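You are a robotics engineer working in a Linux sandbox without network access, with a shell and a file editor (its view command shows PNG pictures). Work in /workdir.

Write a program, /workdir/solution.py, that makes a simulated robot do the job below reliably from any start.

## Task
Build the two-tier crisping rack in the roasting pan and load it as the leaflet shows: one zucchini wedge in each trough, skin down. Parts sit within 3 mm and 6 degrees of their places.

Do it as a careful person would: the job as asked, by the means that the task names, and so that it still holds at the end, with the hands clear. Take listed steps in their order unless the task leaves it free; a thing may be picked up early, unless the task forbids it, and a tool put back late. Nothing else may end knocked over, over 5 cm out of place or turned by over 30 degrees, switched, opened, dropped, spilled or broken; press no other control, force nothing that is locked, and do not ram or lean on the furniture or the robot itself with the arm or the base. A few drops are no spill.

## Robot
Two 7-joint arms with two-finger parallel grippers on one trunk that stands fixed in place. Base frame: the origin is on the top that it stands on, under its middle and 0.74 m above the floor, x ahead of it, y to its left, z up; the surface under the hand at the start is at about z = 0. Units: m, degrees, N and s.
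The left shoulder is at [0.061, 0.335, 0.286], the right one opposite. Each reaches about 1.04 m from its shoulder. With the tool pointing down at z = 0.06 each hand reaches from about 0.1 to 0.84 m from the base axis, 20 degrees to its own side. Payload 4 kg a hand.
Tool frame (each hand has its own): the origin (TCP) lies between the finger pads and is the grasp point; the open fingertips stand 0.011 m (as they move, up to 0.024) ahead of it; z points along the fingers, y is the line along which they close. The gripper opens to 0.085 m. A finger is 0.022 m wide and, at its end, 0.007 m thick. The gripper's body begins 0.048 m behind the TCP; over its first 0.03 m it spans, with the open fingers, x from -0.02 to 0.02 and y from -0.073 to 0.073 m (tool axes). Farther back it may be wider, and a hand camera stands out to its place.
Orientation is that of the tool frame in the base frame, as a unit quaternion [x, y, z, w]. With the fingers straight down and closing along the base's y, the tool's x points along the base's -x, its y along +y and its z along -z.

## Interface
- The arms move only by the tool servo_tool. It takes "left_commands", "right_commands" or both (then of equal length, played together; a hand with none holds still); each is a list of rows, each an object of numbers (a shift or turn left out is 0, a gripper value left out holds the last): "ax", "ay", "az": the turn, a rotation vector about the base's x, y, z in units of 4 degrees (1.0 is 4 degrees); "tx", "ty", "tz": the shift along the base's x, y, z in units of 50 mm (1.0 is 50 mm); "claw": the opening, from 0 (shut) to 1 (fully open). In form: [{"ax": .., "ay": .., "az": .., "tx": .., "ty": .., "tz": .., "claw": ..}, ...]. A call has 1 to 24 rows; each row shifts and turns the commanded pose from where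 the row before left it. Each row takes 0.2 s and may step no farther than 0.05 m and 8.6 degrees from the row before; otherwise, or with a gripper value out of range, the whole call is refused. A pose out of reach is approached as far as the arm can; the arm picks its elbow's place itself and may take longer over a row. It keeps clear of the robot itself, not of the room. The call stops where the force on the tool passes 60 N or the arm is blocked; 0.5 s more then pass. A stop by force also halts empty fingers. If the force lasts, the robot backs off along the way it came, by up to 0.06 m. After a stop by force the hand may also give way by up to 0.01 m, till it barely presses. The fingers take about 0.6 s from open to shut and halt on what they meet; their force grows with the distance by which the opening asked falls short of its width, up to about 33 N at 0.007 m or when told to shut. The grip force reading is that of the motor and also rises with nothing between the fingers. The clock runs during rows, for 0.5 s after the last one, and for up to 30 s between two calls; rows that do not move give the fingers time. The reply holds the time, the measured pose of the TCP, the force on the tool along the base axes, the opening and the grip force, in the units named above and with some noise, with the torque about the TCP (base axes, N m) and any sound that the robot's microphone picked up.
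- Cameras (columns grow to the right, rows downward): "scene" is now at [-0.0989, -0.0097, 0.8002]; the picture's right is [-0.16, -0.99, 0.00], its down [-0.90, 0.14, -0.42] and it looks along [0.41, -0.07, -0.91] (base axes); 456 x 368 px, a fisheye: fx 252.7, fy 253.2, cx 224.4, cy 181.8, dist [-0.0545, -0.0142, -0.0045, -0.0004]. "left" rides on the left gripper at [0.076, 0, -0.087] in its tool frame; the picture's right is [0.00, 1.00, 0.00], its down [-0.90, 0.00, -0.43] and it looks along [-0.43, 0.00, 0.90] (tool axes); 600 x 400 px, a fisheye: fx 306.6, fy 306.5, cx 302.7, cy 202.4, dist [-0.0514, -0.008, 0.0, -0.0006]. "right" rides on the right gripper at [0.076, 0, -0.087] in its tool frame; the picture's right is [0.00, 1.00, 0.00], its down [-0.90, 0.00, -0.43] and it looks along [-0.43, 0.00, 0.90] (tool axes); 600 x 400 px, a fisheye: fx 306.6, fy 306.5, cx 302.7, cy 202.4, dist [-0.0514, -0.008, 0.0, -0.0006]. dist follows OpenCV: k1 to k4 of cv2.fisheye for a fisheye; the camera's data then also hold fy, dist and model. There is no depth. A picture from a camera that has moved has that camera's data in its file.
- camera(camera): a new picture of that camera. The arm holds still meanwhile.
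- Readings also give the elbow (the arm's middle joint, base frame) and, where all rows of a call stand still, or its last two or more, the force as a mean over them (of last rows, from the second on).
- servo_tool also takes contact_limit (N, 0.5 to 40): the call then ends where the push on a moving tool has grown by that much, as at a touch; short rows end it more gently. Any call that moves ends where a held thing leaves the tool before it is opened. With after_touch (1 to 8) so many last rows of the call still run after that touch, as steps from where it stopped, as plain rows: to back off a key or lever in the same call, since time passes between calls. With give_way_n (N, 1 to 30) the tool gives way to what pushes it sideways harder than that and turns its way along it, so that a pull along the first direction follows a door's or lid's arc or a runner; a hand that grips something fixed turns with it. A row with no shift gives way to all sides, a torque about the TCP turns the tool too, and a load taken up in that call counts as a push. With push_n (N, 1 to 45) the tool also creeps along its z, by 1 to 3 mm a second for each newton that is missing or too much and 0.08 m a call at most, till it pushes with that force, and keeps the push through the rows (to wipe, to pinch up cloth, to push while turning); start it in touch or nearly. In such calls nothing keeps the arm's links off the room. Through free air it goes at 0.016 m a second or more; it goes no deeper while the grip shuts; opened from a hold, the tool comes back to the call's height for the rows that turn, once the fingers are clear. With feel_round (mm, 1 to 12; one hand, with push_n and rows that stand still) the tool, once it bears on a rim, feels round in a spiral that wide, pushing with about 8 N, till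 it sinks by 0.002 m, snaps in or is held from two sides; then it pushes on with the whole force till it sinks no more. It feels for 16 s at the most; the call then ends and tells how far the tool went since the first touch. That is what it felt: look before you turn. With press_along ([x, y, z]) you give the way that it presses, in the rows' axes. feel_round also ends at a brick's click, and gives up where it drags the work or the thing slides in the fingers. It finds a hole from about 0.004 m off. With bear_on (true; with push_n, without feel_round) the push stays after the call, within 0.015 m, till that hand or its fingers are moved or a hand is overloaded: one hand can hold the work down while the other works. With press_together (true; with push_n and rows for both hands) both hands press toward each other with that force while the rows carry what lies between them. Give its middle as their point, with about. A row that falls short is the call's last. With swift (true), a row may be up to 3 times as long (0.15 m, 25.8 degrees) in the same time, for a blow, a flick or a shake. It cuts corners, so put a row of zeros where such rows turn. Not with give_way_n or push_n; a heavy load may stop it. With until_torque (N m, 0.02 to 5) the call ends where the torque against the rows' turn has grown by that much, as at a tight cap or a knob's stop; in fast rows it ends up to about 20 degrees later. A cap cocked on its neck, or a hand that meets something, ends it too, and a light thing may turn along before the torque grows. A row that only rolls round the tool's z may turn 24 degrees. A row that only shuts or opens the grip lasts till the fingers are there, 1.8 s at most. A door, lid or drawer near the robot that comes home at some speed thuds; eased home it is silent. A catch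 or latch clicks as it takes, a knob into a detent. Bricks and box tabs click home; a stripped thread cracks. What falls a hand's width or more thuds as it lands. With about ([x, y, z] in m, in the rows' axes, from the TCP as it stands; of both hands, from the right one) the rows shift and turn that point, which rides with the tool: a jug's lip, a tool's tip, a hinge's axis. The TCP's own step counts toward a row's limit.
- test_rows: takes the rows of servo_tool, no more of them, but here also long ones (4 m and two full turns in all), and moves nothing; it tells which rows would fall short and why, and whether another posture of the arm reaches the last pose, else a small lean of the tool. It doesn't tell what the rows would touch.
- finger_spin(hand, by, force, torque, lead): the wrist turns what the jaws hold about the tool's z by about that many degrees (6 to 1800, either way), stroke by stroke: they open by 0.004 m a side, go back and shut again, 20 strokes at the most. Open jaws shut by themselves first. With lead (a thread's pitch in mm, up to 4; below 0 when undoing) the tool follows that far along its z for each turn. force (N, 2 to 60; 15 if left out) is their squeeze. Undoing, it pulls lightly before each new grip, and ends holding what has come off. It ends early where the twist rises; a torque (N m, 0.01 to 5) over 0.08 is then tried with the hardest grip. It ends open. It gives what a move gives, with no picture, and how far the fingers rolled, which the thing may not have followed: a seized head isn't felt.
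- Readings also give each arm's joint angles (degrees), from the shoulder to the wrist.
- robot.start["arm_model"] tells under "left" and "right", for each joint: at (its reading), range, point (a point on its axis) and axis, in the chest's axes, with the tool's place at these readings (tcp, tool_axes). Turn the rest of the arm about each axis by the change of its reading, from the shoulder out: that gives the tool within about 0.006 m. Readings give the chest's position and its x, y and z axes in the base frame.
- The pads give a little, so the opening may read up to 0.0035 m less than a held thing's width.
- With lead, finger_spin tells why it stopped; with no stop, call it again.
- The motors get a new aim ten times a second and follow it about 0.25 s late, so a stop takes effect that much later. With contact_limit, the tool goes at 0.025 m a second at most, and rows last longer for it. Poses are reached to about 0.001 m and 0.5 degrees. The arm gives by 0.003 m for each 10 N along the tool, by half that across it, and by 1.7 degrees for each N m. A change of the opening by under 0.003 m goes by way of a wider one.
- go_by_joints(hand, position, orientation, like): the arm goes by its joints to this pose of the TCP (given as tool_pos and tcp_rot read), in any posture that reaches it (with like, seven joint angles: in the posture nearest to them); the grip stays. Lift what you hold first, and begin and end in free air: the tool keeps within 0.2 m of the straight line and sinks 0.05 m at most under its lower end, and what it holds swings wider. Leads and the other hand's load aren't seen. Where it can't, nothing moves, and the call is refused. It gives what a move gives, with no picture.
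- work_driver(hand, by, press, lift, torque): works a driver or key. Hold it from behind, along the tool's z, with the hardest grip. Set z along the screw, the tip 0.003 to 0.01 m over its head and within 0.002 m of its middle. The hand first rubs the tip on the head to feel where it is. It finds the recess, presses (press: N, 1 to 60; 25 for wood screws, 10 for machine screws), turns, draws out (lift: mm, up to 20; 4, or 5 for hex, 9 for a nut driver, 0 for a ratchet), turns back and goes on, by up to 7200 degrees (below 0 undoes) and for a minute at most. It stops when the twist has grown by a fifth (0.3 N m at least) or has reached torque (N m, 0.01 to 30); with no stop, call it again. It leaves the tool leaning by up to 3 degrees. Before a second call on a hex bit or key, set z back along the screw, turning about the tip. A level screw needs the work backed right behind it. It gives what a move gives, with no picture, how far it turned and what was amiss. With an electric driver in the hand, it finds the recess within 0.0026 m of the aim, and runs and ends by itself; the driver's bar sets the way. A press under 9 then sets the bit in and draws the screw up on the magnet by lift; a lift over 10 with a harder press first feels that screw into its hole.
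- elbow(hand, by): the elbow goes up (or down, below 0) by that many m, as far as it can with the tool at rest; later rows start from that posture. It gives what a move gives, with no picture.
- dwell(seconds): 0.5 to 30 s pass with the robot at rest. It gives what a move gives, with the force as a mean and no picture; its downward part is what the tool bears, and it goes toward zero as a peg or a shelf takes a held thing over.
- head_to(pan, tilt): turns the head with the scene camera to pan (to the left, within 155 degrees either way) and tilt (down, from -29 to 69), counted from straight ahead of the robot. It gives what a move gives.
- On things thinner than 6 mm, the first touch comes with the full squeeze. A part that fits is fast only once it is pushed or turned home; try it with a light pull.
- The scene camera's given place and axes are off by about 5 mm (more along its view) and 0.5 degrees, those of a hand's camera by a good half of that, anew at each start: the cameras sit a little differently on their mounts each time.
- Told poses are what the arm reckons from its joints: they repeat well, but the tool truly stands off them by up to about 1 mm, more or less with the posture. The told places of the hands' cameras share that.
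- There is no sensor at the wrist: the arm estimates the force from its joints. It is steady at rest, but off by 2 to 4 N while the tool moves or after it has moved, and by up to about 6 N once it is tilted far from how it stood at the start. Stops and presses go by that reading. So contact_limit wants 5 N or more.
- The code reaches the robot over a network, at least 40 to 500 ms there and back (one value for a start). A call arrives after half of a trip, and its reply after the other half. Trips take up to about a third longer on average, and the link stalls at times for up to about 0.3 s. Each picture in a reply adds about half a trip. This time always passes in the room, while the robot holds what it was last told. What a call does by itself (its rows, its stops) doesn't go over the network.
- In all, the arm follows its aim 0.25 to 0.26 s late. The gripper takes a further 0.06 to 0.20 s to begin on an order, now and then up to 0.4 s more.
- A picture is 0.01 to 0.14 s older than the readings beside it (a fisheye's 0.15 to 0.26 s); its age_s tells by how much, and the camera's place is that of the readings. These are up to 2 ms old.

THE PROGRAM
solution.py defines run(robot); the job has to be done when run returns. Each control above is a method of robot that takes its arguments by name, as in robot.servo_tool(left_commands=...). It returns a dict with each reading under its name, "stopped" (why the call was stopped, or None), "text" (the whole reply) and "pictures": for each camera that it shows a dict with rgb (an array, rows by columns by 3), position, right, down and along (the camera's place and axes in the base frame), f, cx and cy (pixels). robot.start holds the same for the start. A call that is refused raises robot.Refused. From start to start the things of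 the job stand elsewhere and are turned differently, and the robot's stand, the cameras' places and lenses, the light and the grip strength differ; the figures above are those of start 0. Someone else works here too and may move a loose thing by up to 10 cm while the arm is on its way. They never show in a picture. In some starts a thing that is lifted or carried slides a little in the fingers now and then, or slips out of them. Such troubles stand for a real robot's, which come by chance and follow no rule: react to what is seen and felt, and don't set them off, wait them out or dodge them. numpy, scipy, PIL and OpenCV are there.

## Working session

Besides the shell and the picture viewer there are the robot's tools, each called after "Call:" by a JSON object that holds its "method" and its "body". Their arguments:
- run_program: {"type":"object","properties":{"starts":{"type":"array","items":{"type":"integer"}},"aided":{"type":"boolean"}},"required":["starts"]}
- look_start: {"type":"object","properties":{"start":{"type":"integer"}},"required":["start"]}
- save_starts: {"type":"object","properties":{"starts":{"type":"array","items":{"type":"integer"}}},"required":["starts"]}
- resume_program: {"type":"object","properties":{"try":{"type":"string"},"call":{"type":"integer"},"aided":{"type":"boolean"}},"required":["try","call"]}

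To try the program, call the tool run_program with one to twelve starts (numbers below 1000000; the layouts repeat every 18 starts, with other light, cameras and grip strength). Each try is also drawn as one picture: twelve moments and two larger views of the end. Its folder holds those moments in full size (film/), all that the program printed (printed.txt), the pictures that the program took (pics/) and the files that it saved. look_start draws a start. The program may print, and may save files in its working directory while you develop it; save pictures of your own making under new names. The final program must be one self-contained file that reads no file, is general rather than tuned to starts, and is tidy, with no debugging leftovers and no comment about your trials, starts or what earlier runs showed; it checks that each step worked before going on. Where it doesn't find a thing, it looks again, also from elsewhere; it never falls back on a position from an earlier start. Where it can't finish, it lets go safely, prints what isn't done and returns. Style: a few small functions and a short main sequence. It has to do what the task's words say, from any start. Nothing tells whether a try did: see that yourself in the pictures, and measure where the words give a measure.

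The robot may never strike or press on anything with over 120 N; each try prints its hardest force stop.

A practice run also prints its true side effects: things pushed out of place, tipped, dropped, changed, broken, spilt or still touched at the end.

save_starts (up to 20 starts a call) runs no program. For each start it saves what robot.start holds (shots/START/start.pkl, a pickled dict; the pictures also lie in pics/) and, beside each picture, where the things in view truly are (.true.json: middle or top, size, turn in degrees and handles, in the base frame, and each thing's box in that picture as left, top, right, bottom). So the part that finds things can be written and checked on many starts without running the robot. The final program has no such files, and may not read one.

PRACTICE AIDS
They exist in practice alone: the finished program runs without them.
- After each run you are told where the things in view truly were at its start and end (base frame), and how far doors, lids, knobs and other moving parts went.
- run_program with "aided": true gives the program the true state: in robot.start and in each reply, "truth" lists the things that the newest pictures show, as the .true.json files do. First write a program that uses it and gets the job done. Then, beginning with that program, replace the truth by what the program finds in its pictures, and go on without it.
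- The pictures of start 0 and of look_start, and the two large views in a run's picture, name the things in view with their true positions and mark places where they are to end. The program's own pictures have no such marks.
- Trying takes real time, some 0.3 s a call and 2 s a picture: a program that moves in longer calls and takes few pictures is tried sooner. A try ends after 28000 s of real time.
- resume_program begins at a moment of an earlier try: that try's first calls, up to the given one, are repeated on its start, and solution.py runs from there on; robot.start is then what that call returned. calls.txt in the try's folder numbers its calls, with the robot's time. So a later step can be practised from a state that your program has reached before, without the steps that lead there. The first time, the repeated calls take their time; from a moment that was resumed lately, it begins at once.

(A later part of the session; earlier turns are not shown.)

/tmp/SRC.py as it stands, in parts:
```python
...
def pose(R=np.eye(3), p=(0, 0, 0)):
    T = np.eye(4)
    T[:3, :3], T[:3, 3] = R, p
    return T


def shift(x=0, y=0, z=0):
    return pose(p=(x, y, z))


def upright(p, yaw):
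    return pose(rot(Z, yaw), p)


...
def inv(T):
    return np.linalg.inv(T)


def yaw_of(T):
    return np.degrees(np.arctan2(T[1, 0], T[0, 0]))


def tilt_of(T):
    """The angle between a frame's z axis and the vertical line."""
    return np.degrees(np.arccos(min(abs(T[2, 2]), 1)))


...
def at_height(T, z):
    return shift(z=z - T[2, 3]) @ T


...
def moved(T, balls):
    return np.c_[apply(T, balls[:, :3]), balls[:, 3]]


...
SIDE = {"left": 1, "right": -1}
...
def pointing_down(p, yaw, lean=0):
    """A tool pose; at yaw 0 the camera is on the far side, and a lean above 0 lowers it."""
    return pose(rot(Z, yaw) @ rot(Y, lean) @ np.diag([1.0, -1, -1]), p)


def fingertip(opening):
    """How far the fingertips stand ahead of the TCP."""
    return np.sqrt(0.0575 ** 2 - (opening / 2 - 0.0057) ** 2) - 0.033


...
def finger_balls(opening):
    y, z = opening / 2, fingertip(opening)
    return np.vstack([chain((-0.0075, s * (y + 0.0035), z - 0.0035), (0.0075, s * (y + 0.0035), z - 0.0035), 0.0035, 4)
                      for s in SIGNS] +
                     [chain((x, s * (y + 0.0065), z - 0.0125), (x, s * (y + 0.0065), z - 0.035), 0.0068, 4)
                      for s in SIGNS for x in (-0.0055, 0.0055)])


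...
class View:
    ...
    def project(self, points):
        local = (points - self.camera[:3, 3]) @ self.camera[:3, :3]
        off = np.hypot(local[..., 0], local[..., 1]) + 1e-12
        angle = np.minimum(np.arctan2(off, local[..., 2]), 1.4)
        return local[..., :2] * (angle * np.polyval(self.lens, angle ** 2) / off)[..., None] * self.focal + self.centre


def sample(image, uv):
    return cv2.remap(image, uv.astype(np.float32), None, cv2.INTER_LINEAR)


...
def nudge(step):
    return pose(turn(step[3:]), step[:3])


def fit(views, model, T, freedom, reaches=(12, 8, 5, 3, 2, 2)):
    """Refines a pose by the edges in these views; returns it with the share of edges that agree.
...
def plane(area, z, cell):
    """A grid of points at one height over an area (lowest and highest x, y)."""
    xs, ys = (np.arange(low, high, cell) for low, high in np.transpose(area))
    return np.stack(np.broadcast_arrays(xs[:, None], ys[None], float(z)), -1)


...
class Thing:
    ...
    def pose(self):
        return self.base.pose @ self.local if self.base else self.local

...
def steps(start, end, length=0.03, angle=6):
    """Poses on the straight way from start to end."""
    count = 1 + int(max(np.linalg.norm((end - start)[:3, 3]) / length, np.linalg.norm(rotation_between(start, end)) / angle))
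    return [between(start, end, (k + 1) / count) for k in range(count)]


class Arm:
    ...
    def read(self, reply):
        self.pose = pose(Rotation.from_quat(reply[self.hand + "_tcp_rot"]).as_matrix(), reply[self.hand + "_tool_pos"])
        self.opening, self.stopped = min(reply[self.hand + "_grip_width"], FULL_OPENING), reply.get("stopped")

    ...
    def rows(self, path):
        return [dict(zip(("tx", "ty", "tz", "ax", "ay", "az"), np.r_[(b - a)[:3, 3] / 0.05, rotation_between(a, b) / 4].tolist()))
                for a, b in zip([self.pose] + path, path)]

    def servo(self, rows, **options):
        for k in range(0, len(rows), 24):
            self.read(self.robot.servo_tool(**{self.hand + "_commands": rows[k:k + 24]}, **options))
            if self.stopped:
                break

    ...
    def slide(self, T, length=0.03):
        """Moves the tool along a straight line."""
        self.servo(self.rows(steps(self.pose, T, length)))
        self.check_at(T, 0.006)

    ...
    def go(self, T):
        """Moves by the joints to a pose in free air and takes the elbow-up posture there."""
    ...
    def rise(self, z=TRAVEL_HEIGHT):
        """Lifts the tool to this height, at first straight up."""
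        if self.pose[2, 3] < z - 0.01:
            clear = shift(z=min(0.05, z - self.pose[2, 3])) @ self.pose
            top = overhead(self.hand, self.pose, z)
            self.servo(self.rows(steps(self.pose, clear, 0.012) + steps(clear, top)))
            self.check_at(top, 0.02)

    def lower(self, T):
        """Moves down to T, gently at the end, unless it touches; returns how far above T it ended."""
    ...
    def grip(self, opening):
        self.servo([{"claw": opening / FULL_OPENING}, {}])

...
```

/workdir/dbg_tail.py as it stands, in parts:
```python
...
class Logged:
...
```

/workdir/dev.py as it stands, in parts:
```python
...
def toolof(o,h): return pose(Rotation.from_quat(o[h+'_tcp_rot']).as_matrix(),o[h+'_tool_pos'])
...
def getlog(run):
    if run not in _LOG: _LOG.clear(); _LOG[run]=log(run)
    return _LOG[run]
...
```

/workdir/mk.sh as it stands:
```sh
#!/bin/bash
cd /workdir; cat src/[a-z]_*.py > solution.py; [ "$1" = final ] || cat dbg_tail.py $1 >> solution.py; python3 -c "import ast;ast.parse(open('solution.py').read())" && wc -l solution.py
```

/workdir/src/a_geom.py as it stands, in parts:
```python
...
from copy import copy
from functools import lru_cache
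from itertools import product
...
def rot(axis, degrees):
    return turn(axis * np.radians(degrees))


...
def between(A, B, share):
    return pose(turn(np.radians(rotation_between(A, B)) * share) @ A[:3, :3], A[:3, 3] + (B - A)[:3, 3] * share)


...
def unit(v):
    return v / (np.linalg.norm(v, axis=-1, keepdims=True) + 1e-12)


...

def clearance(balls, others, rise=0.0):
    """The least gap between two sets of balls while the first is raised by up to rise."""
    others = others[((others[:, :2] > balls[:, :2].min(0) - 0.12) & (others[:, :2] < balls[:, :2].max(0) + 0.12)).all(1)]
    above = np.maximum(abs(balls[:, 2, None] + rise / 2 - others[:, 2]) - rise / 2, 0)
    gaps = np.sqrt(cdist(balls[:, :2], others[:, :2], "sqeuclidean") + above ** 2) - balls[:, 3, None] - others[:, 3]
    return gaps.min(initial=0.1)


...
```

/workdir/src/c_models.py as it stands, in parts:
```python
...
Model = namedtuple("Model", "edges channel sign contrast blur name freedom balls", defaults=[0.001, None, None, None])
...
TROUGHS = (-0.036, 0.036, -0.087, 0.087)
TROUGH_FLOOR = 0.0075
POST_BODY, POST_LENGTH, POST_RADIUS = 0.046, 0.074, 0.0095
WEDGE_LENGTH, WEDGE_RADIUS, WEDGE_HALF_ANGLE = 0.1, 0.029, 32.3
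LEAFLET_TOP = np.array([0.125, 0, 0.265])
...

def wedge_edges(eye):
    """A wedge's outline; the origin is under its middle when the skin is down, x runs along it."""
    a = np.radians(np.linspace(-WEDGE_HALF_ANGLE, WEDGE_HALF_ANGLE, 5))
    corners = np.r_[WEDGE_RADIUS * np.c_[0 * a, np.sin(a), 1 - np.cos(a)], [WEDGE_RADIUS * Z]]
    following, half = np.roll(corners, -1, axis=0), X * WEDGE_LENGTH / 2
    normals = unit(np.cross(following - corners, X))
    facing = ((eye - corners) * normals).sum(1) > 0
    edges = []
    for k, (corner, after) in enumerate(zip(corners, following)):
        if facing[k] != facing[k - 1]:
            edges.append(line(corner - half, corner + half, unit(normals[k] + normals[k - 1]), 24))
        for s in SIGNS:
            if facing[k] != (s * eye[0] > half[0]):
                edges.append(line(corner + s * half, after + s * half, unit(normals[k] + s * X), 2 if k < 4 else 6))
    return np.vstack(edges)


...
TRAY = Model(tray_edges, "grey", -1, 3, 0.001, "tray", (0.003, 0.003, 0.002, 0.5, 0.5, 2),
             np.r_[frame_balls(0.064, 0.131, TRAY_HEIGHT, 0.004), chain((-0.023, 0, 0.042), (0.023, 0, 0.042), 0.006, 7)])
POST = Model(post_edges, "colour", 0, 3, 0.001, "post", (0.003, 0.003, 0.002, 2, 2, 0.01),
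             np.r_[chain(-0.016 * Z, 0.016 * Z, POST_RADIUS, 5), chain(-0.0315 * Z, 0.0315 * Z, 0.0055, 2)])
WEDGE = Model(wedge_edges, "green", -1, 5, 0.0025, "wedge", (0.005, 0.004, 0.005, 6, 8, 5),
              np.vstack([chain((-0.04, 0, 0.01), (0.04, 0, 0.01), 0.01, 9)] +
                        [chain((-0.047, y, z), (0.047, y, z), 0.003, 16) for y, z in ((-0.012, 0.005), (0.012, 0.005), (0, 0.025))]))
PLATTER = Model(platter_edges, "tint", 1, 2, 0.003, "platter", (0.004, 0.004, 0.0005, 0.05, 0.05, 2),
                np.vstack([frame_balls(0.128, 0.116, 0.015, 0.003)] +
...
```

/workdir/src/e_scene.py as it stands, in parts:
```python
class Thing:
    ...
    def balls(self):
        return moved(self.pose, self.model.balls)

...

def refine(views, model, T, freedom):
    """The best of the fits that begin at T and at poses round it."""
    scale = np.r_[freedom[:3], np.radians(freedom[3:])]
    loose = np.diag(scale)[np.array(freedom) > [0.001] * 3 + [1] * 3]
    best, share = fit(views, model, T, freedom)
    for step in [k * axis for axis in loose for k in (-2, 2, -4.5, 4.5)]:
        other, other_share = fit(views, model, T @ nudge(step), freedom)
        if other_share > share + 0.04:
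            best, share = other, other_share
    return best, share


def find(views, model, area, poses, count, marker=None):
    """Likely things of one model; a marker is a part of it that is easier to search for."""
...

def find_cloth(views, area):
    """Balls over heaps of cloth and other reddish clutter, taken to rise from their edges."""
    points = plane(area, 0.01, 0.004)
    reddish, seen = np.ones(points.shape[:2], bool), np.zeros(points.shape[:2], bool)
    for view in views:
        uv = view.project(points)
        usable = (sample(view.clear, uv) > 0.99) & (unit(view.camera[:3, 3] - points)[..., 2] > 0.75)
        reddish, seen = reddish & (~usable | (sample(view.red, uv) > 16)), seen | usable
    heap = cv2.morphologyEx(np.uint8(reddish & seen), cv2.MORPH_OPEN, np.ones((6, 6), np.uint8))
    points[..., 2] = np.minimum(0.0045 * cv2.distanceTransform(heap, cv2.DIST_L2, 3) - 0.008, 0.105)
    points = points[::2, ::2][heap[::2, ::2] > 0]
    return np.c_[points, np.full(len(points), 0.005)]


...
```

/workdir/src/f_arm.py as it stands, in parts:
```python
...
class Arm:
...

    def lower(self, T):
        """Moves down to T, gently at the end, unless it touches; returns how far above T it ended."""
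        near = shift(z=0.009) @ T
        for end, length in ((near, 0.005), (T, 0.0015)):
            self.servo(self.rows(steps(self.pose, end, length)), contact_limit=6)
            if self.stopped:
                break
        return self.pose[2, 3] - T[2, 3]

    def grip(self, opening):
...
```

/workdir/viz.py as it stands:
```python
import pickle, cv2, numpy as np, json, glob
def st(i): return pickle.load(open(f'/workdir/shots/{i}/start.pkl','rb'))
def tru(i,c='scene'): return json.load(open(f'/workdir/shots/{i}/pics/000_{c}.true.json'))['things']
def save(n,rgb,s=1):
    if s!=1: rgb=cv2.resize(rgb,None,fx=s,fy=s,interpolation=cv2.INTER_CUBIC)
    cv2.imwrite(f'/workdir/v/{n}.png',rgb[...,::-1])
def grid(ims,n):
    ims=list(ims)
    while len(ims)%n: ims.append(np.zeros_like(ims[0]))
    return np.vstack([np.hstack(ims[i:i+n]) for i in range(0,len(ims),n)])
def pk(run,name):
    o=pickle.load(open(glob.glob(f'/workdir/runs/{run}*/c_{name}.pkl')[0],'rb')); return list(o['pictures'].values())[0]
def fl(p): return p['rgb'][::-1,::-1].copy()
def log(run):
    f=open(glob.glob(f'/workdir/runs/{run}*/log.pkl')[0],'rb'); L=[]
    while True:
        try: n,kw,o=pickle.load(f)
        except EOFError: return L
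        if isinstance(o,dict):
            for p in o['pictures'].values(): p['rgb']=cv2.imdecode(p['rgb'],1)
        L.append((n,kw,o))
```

```bash
cd /workdir && cat > x2.py <<'E'
def run(robot):
    global _R
    _R = R = Logged(robot)
    arms = {h: Arm(R, h) for h in SIDE}
    a = arms['left']
    arms['right'].go(pointing_down((0.27, -0.55, 0.33), 0))
    def force(a):
        R.dwell(seconds=0.5); a.read(R.latest); return R.latest[a.hand + '_contact_force'][2]
    for a, xy in ((arms['right'], (0.12, -0.52)), (arms['left'], (0.42, 0.02))):
      for w in (0.036, 0.012):
        a.rise(); a.go(pointing_down((*xy, 0.2), 90 * -SIDE[a.hand])); a.grip(w)
        a.slide(at_height(a.pose, 0.035)); f0 = force(a); out = []
        for k in range(9):
            a.slide(at_height(a.pose, fingertip(w) + 0.002 - 0.001 * k)); f = force(a)
            out.append('%.1f:%.1f' % ((a.pose[2, 3] - fingertip(a.opening)) * 1000, f - f0))
            if f - f0 > 8: break
        print(a.hand, w, ' '.join(out))
      a.rise()
    def state(msg, near):
        R.camera(camera='left')
        t = min([t for t in R.truth if 'wedge' in t['name']], key=lambda t: np.linalg.norm(np.array(t['centre'][:2]) - near[:2]))
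        print(msg, t['centre'], t['yaw'], t['tilt'], 'w %.4f' % a.opening, a.stopped)
        return t
    p = np.array([0.446, -0.051, 0])
    a.go(pointing_down((0.44, -0.05, 0.2), -121))
    t = state('start', p)
    def frame(t): 
        yaw = min((t['yaw'] - 90 + k for k in (-360, -180, 0, 180, 360)), key=lambda y: abs(y + 121))
        return upright((*t['centre'][:2], 0), yaw)
    def at(z, w, y=0): return pointing_down((0, y, z), 0) @ shift(z=-fingertip(w))
    for way in (shift(x=-0.008), shift(y=0.012), upright((0.004, -0.012, 0), 12)):
        W = frame(t); w = 0.016
        a.grip(w); a.slide(W @ at(0.06, w)); g = a.lower(W @ at(0.008, w)); print('  tips at %.1f' % (g * 1000 + 8), a.stopped, force(a))
        S = a.pose @ inv(W @ at(0.008, w)); E = shift(z=g) @ W @ way @ at(0.008, w)
        a.servo(a.rows(steps(a.pose, E, 0.002, 2))); print('  ', a.stopped, R.latest['left_contact_force'])
        a.slide(shift(z=0.07) @ a.pose, 0.01); print('  want', (W @ way)[:2, 3].round(4), round(yaw_of(W @ way) + 90, 1)); t = state('after', W[:3, 3])
E
./mk.sh x2.py
```

```text
1198 solution.py
```

Call:
{"method": "run_program", "body": {"starts": [0], "aided": true}}

```text
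start 0: the program crashed; ended at 18 s after 4 calls; force stops 0; side effects: none; picture: runs/011_start0/film.png
truly, at the start (base frame, m): roasting pan middle [0.308, -0.127, 0.012], turned -89.0 degrees; trough tray middle [0.28, -0.45, 0.036], turned -90.0 degrees; zucchini wedge middle [0.201, 0.275, 0.029], turned 83.0 degrees; zucchini wedge middle [0.141, 0.134, 0.015], turned 13.0 degrees; zucchini wedge middle [0.239, 0.191, 0.029], turned -74.0 degrees; zucchini wedge middle [0.446, -0.051, 0.015], turned -31.0 degrees; trough tray middle [0.418, -0.45, 0.036], turned -90.0 degrees; zucchini wedge middle [0.448, 0.319, 0.015], turned 36.0 degrees; zucchini wedge middle [0.279, 0.103, 0.028], turned -74.0 degrees; zucchini wedge middle [0.328, 0.354, 0.023], turned -31.0 degrees; zucchini wedge middle [0.439, 0.089, 0.03], turned -34.0 degrees; rack post middle [0.202, -0.287, 0.037], turned 118.0 degrees; rack post middle [0.127, -0.131, 0.037], turned 111.0 degrees; rack post middle [0.148, -0.179, 0.037], turned -105.0 degrees; rack post middle [0.144, -0.323, 0.037], turned 140.0 degrees; leaflet middle [0.612, -0.022, 0.133], turned -92.0 degrees
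truly, at the end (base frame, m): roasting pan middle [0.308, -0.127, 0.012], turned -89.0 degrees; trough tray middle [0.28, -0.45, 0.036], turned -90.0 degrees; zucchini wedge middle [0.201, 0.275, 0.029], turned 83.0 degrees; zucchini wedge middle [0.141, 0.134, 0.015], turned 13.0 degrees; zucchini wedge middle [0.239, 0.191, 0.029], turned -74.0 degrees; zucchini wedge middle [0.446, -0.051, 0.015], turned -31.0 degrees; trough tray middle [0.418, -0.45, 0.036], turned -90.0 degrees; zucchini wedge middle [0.448, 0.319, 0.015], turned 36.0 degrees; zucchini wedge middle [0.279, 0.103, 0.028], turned -74.0 degrees; zucchini wedge middle [0.328, 0.354, 0.023], turned -31.0 degrees; zucchini wedge middle [0.439, 0.089, 0.03], turned -34.0 degrees; rack post middle [0.202, -0.287, 0.037], turned 118.0 degrees; rack post middle [0.127, -0.131, 0.037], turned 111.0 degrees; rack post middle [0.148, -0.179, 0.037], turned -105.0 degrees; rack post middle [0.144, -0.323, 0.037], turned 140.0 degrees; rack board middle [0.33, -0.45, 0.013], turned -90.0 degrees
Traceback (most recent call last):
  File "solution.py", line 1174, in run
    a.slide(at_height(a.pose, 0.035)); f0 = force(a); out = []
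    ~~~~~~~^^^^^^^^^^^^^^^^^^^^^^^^^^
  File "solution.py", line 634, in slide
    self.check_at(T, 0.006)
    ~~~~~~~~~~~~~^^^^^^^^^^
  File "solution.py", line 629, in check_at
    raise Trouble(f"the {self.hand} hand did not get there: {self.stopped or 'it fell short'}")
<run_path>.Trouble: the right hand did not get there: it fell short
```

```bash
cd /workdir && sed -i "s/(0.12, -0.52)/(0.43, -0.2)/; s/    arms\['right'\].go(pointing_down((0.27, -0.55, 0.33), 0))/    arms['left'].go(pointing_down((0.27, 0.5, 0.33), 0))/; s/^      a.rise()$/      a.rise(); a.go(pointing_down((0.27, 0.5 * SIDE[a.hand], 0.33), 0))/" x2.py && ./mk.sh x2.py
```

```text
1198 solution.py
```

Call:
{"method": "run_program", "body": {"starts": [0], "aided": true}}

```text
start 0: the program ran to its end; ended at 138 s after 99 calls; force stops 0; side effects: none; picture: runs/012_start0/film.png
truly, at the start (base frame, m): roasting pan middle [0.308, -0.127, 0.012], turned -89.0 degrees; trough tray middle [0.28, -0.45, 0.036], turned -90.0 degrees; zucchini wedge middle [0.201, 0.275, 0.029], turned 83.0 degrees; zucchini wedge middle [0.141, 0.134, 0.015], turned 13.0 degrees; zucchini wedge middle [0.239, 0.191, 0.029], turned -74.0 degrees; zucchini wedge middle [0.446, -0.051, 0.015], turned -31.0 degrees; trough tray middle [0.418, -0.45, 0.036], turned -90.0 degrees; zucchini wedge middle [0.448, 0.319, 0.015], turned 36.0 degrees; zucchini wedge middle [0.279, 0.103, 0.028], turned -74.0 degrees; zucchini wedge middle [0.328, 0.354, 0.023], turned -31.0 degrees; zucchini wedge middle [0.439, 0.089, 0.03], turned -34.0 degrees; rack post middle [0.202, -0.287, 0.037], turned 118.0 degrees; rack post middle [0.127, -0.131, 0.037], turned 111.0 degrees; rack post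 middle [0.148, -0.179, 0.037], turned -105.0 degrees; rack post middle [0.144, -0.323, 0.037], turned 140.0 degrees; leaflet middle [0.612, -0.022, 0.133], turned -92.0 degrees
truly, at the end (base frame, m): roasting pan middle [0.308, -0.127, 0.012], turned -89.0 degrees; trough tray middle [0.28, -0.45, 0.036], turned -90.0 degrees; zucchini wedge middle [0.201, 0.275, 0.029], turned 83.0 degrees; zucchini wedge middle [0.141, 0.134, 0.015], turned 13.0 degrees; zucchini wedge middle [0.239, 0.191, 0.029], turned -74.0 degrees; zucchini wedge middle [0.444, -0.049, 0.015], turned -19.0 degrees; trough tray middle [0.418, -0.45, 0.036], turned -90.0 degrees; zucchini wedge middle [0.448, 0.319, 0.015], turned 36.0 degrees; zucchini wedge middle [0.279, 0.103, 0.028], turned -74.0 degrees; zucchini wedge middle [0.328, 0.354, 0.023], turned -31.0 degrees; zucchini wedge middle [0.439, 0.089, 0.03], turned -34.0 degrees; rack post middle [0.202, -0.287, 0.037], turned 118.0 degrees; rack post middle [0.127, -0.131, 0.037], turned 111.0 degrees; rack post middle [0.148, -0.179, 0.037], turned -105.0 degrees; rack post middle [0.144, -0.323, 0.037], turned 140.0 degrees; leaflet middle [0.612, -0.022, 0.133], turned -92.0 degrees
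right 0.036 2.3:-1.6 0.8:-1.6 -0.0:-1.7 -0.5:-0.2 -0.5:1.1 -0.6:7.6 -0.5:14.8
right 0.012 1.5:0.2 1.5:0.0 -0.7:1.3 -0.7:1.5 -0.7:3.6 -0.7:8.4
left 0.036 2.2:1.7 1.1:0.2 0.1:0.6 -0.3:2.9 -0.4:7.0 -0.4:10.9
left 0.012 2.4:-1.1 1.4:-0.2 -0.3:0.1 -0.3:1.3 -0.3:3.3 -0.4:9.6
start [0.446, -0.051, 0.015] -31.0 0 w 0.0116 None
  tips at 14.2 stopped in row 5 (left hand): the force on the tool changed by as much as was asked; the commanded pose now lies on the row's line, as far along as the tool got 2.0
   None [-1.3, -0.5, 1.7]
  want [ 0.4501 -0.0441] -31.0
after [0.448, -0.047, 0.015] -31.0 0 w 0.0157 None
  tips at 14.1 stopped in row 6 (left hand): the force on the tool changed by as much as was asked; the commanded pose now lies on the row's line, as far along as the tool got 1.0
   None [-4.4, -1.7, 2.4]
  want [ 0.4583 -0.0532] -31.0
after [0.456, -0.054, 0.015] -31.0 0 w 0.0157 None
  tips at 14.1 stopped in row 6 (left hand): the force on the tool changed by as much as was asked; the commanded pose now lies on the row's line, as far along as the tool got 1.4
   None [-0.9, -0.9, 2.1]
  want [ 0.4437 -0.0512] -19.0
after [0.444, -0.049, 0.015] -19.0 0 w 0.0157 None
```

```bash
cd /workdir && python3 - <<'E'
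from dev import *
for run in ('009_start0','009_start1','009_start4'):
    L=getlog(run)
    for i,(n,kw,o) in enumerate(L):
        if n=='servo_tool' and 'contact_limit' in kw and o['stopped']:
            h='left' if 'left_commands' in kw else 'right'; T=toolof(o,h); w=o[h+'_grip_width']
            b=moved(T,finger_balls(round(w,3))); tr=[t for m,k,p in L[:i][::-1] if m=='camera' for t in p['truth'] if t['name']=='roasting pan'][0]
            print(run,i,h,'w %.3f'%w,'tips %.1f'%(1000*(b[:,2]-b[:,3]).min()),'y %.3f'%(T[1,3]-tr['centre'][1]),'tilt %.0f'%tilt_of(T))
E
```

```text
009_start0 76 right w 0.012 tips 26.0 y 0.002 tilt 10
009_start0 105 left w 0.030 tips 15.3 y -0.035 tilt 1
009_start0 135 right w 0.030 tips 16.6 y 0.088 tilt 2
009_start0 166 left w 0.030 tips 15.7 y 0.038 tilt 1
009_start1 82 right w 0.012 tips 26.6 y 0.001 tilt 0
009_start1 110 right w 0.030 tips 15.8 y 0.038 tilt 1
009_start1 140 right w 0.030 tips 15.6 y -0.035 tilt 1
009_start4 82 right w 0.012 tips 27.8 y -0.001 tilt 0
009_start4 111 left w 0.030 tips 17.2 y -0.085 tilt 4
009_start4 141 left w 0.030 tips 15.8 y 0.035 tilt 5
009_start4 171 left w 0.030 tips 15.8 y -0.038 tilt 4
009_start4 200 left w 0.030 tips 17.4 y 0.087 tilt 4
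009_start4 230 right w 0.018 tips 29.6 y -0.118 tilt 1
009_start4 258 right w 0.019 tips 29.7 y -0.118 tilt 1
009_start4 287 left w 0.019 tips 28.5 y 0.127 tilt 15
009_start4 317 right w 0.019 tips 27.6 y 0.123 tilt 15
009_start4 345 right w 0.012 tips 102.4 y 0.000 tilt 0
009_start4 382 left w 0.030 tips 93.4 y -0.084 tilt 3
009_start4 411 left w 0.030 tips 92.3 y 0.036 tilt 12
```

```bash
cd /workdir && cp -r src src_v1 && python3 - <<'E'
import re
def sub(f,a,b):
    s=open(f).read(); assert s.count(a)==1,(f,a,s.count(a)); open(f,'w').write(s.replace(a,b))
sub('src/a_geom.py',"from functools import lru_cache","from functools import lru_cache, partial")
sub('src/a_geom.py','''def clearance(balls''','''def lowest(balls):
    return (balls[:, 2] - balls[:, 3]).min()


def clearance(balls''')
sub('src/c_models.py',"TROUGH_FLOOR = 0.0075","TROUGH_FLOOR, TROUGH_DEPTH = 0.0075, 0.0055")
sub('src/c_models.py',"WEDGE_LENGTH, WEDGE_RADIUS, WEDGE_HALF_ANGLE = 0.1, 0.029, 32.3","WEDGE_LENGTH, WEDGE_RADIUS, WEDGE_HALF_ANGLE = 0.0995, 0.029, 32.2")
sub('src/c_models.py',"def wedge_edges(eye):","def wedge_edges(eye, half_angle=WEDGE_HALF_ANGLE):")
sub('src/c_models.py',"np.linspace(-WEDGE_HALF_ANGLE, WEDGE_HALF_ANGLE, 5)","np.linspace(-half_angle, half_angle, 5)")
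sub('src/c_models.py',"PLATTER = Model(","SHADED_WEDGE = WEDGE._replace(edges=partial(wedge_edges, half_angle=31.3))  # between the fingers it looks narrower\nPLATTER = Model(")
sub('src/e_scene.py','''def refine(views, model, T, freedom):
    """The best of the fits that begin at T and at poses round it."""
    scale = np.r_[freedom[:3], np.radians(freedom[3:])]
    loose = np.diag(scale)[np.array(freedom) > [0.001] * 3 + [1] * 3]
    best, share = fit(views, model, T, freedom)
    for step in [k * axis for axis in loose for k in (-2, 2, -4.5, 4.5)]:
        other, other_share = fit(views, model, T @ nudge(step), freedom)
        if other_share > share + 0.04:
            best, share = other, other_share
    return best, share
''','''def refine(views, model, T, freedom):
    """Fits to all views and closely to the last; where that agrees poorly, also from poses round T."""
    def attempt(start):
        return fit(views[-1:], model, fit(views, model, start, freedom)[0], (0.0005,) * 3 + (0.1,) * 3, (2, 2))

    best = attempt(T)
    if best[1] < 0.7:
        loose = np.diag(np.r_[freedom[:3], np.radians(freedom[3:])])[np.array(freedom) > [0.001] * 3 + [1] * 3]
        other = max((attempt(T @ nudge(k * axis)) for axis in loose for k in (-2, 2, -4.5, 4.5)), key=lambda found: found[1])
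        if other[1] > best[1] + 0.15:
            return other
    return best
''')
sub('src/e_scene.py','''def find_cloth(views, area):
    """Balls over heaps of cloth and other reddish clutter, taken to rise from their edges."""
    points = plane(area, 0.01, 0.004)
    reddish, seen = np.ones(points.shape[:2], bool), np.zeros(points.shape[:2], bool)
    for view in views:
        uv = view.project(points)
        usable = (sample(view.clear, uv) > 0.99) & (unit(view.camera[:3, 3] - points)[..., 2] > 0.75)
        reddish, seen = reddish & (~usable | (sample(view.red, uv) > 16)), seen | usable
    heap = cv2.morphologyEx(np.uint8(reddish & seen), cv2.MORPH_OPEN, np.ones((6, 6), np.uint8))
    points[..., 2] = np.minimum(0.0045 * cv2.distanceTransform(heap, cv2.DIST_L2, 3) - 0.008, 0.105)
    points = points[::2, ::2][heap[::2, ::2] > 0]
    return np.c_[points, np.full(len(points), 0.005)]
''','''def patches(views, area, channel, least):
    """Grid points where most views from above show this much of a colour, each with its distance from the patch's edge."""
    points = plane(area, 0.005, 0.004)
    votes = np.zeros(points.shape[:2])
    for view in views:
        uv = view.project(points)
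        usable = (sample(view.clear, uv) > 0.99) & (unit(view.camera[:3, 3] - points)[..., 2] > 0.75)
        votes += usable * np.where(sample(getattr(view, channel), uv) > least, 1, -2)
    mask = np.pad(cv2.morphologyEx(np.uint8(votes > 0), cv2.MORPH_OPEN, np.ones((6, 6), np.uint8)), 1)
    points[..., 2] = 0.004 * cv2.distanceTransform(mask, cv2.DIST_L2, 3)[1:-1, 1:-1]
    return points[::2, ::2][points[::2, ::2, 2] > 0]


def find_cloth(views, area):
    """Balls over heaps of cloth and other reddish clutter, taken to rise from their edges."""
    x, y, inside = patches(views, area, "red", 16).T
    return np.c_[x, y, np.minimum(1.1 * inside - 0.008, 0.105), np.full(len(x), 0.005)]
''')
sub('src/f_arm.py','''    def lower(self, T):
        """Moves down to T, gently at the end, unless it touches; returns how far above T it ended."""
        near = shift(z=0.009) @ T
        for end, length in ((near, 0.005), (T, 0.0015)):
            self.servo(self.rows(steps(self.pose, end, length)), contact_limit=6)
            if self.stopped:
                break
        return self.pose[2, 3] - T[2, 3]
''','''    def lower(self, T, beyond):
        """Moves down to T and a little beyond, gently at the end, unless it touches; returns how far above T it ended."""
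        near = between(T, self.pose, 0.007 / max(self.pose[2, 3] - T[2, 3], 0.007))
        for end, length in ((near, 0.005), (shift(z=-beyond) @ T, 0.0015)):
            self.servo(self.rows(steps(self.pose, end, length)), contact_limit=6)
            if self.stopped:
                break
        return self.pose[2, 3] - T[2, 3]
''')
E
cat > src/g_plan.py <<'E'


# ---------------------------------------------------------------- choosing hand, part and grip

Grip = namedtuple("Grip", "width opening squeeze release hover")
Move = namedtuple("Move", "cost arm part turned grasp seat placed")

GRIPS = {"tray": Grip(0.012, 0.022, 0, 0.018, 0.05),
         "post": Grip(0.019, 0.028, 0, 0.027, 0.07),
         "wedge": Grip(0.031, 0.036, 0.0262, 0.033, 0.055)}
ASTRIDE = Grip(0.016, 0.016, 0.016, 0.016, 0.055)
SHUT = Grip(0, 0, 0, 0, 0.055)


def symmetries(model):
    """The turns that leave a part as it is."""
    if model is POST:
        return [pose(rot(X, flip) @ rot(Z, yaw)) for flip in (0, 180) for yaw in range(0, 360, 30)]
    return [pose(rot(Z, yaw)) for yaw in (0, 180)]


def tips_at(point, width, lean, deeper=None):
    """A tool pose with the fingertips' lowest corners level with this point, or their middle this much beyond it."""
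    if deeper is None:
        deeper = -0.009 * abs(np.tan(np.radians(lean)))
    return pointing_down(point, 0, lean) @ shift(z=deeper - fingertip(width))


def grasps(model):
    """Tool poses in the part's frame, each with a cost for being less than ideal."""
    width = GRIPS[model.name].width
    if model is TRAY:
        return [(tips_at((0, 0, 0.036), width, lean, 0.012), (lean / 25) ** 2) for lean in (0, -10, 10, -20, 20)]
    if model is WEDGE:
        return [(tips_at((x, 0, 0), width, lean), (x / 0.025) ** 2 / 2 + (x / 0.035) ** 4 + (lean / 14) ** 2)
                for x in np.arange(-0.04, 0.041, 0.01) for lean in (0, -7, 7, -14, 14, -21, 21)]
    return ([(tips_at((0, 0, 0.003), width, lean, 0.015), (lean / 45) ** 2) for lean in (0, -15, 15, -30, 30)] +
            [(pose(rot(Y, s * 90)) @ tips_at((0, 0, -0.0075), width, lean) if lean == 0 else
              tips_at((0, 0, 0), width, s * (90 - lean), (0.0075 - 0.011 * np.sin(np.radians(lean))) / np.cos(np.radians(lean))), 1.5)
             for s in SIGNS for lean in (45, 32, 0)])


def squared(thing):
    """A part's pose as it rests: not under the table, and a post upright or with its y axis level."""
    T = shift(z=max(0, -thing.balls()[:, 2].mean() + moved(at_height(upright((0, 0, 0), 0), 0), thing.model.balls)[:, 2].mean())) @ thing.pose
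    return T
E
sed -n 1,60p t17.py; cat t16.py
```

```text
from dev import *
class FA:
    def __init__(s,h): s.hand=h
M={m.name:m for m in (PAN,TRAY,POST,WEDGE,PLATTER,LEAFLET)}
D=pickle.load(open('cells.pkl','rb'))
for r,d in D.items():
    if len(sys.argv)>1 and str(int(r[-2:])%18) not in sys.argv[1:]: continue
    c=Cell.__new__(Cell); c.arms=[FA(h) for h in SIDE]; c.failed_picks=[]; c.right_edge,c.left_edge=d['e']; c.cloth=d['cloth']; c.things=[Thing(M[n],T) for n,T in d['things']]
    pan=Seat(PAN,'pan'); pan.part=c.all(PAN)[0]
    lower=Seat(TRAY,'l',pan,shift(z=0.004)); upper=Seat(TRAY,'u',lower,shift(z=0.062))
    stages=[[lower],[Seat(WEDGE,'w',lower,shift(0,y,TROUGH_FLOOR)) for y in TROUGHS],[Seat(POST,'p',lower,shift(x,y,0.039)) for x,y in SOCKETS],[upper],[Seat(WEDGE,'w',upper,shift(0,y,TROUGH_FLOOR)) for y in TROUGHS]]
    o='%d y0 %.2f: '%(int(r[-2:])%18,pan.part.pose[1,3]); t0=time.time()
    for st in stages:
        while any(s.part is None for s in st):
            parts=[t for t in c.all(st[0].model) if t.base is None]
            m=plan(c,c.arms,parts,[s for s in st if s.part is None]) if parts else None
            if m is not None and m.cost>4.5 and st[0].model is WEDGE:
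                cst,end,p=min((plan_freeing(c,p,[s for s in st if s.part is None])+(p,) for p in parts),key=lambda o:o[0])
                if cst+1<m.cost:
                    d=inv(squared(p))@end; o+=' [%.1f shove %.0f %.0f]'%(m.cost,d[1,3]*1000,yaw_of(d)); p.local=end; m=plan(c,c.arms,[p],[s for s in st if s.part is None])
            if m is None or m.arm is None:
                o+=' FAIL%s'%[(p.pose[:3,3].round(3).tolist(),round(yaw_of(p.pose)),round(tilt_of(p.pose))) for p in parts]; break
            o+=' %s%s%.1f'%(m.part.model.name[0],m.arm.hand[0].upper(),m.cost)+('(%.0f,%.0f)'%(apply(m.grasp,Z*0.023)[0]*1000,tilt_of(m.grasp)) if m.cost>1.5 else '')
            m.part.put(m.seat.pose,m.seat.base.part); m.seat.part=m.part
    print(o,'%.0fs'%(time.time()-t0))
from dev import *
class FA:
    def __init__(s,h): s.hand=h
def mk(r):
    V,S=load(r); c=Cell.__new__(Cell); c.arms=[FA(h) for h in SIDE]; c.failed_picks=[]
    c.right_edge,c.left_edge=find_mat([s for s in S if s['cam']=='scene'][0]['pic']); c.identify(V)
    # true posts and trays
    c.things=[t for t in c.things if t.model not in (POST,TRAY)]
    for t in truths(S,'rack post'): c.things.append(Thing(POST,upright(t['centre'],t['yaw']+90)@pose(rot(Y,t['tilt']))))
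    y0=truths(S,'trough tray')[0]['centre'][1]
    for x in (0.28,0.418): c.things.append(Thing(TRAY,shift(x,y0,0.012)))
    return dict(e=(c.right_edge,c.left_edge),cloth=c.cloth,things=[(t.model.name,t.pose) for t in c.things])
pickle.dump({r:mk(r) for r in RUNS},open('cells.pkl','wb'))
```

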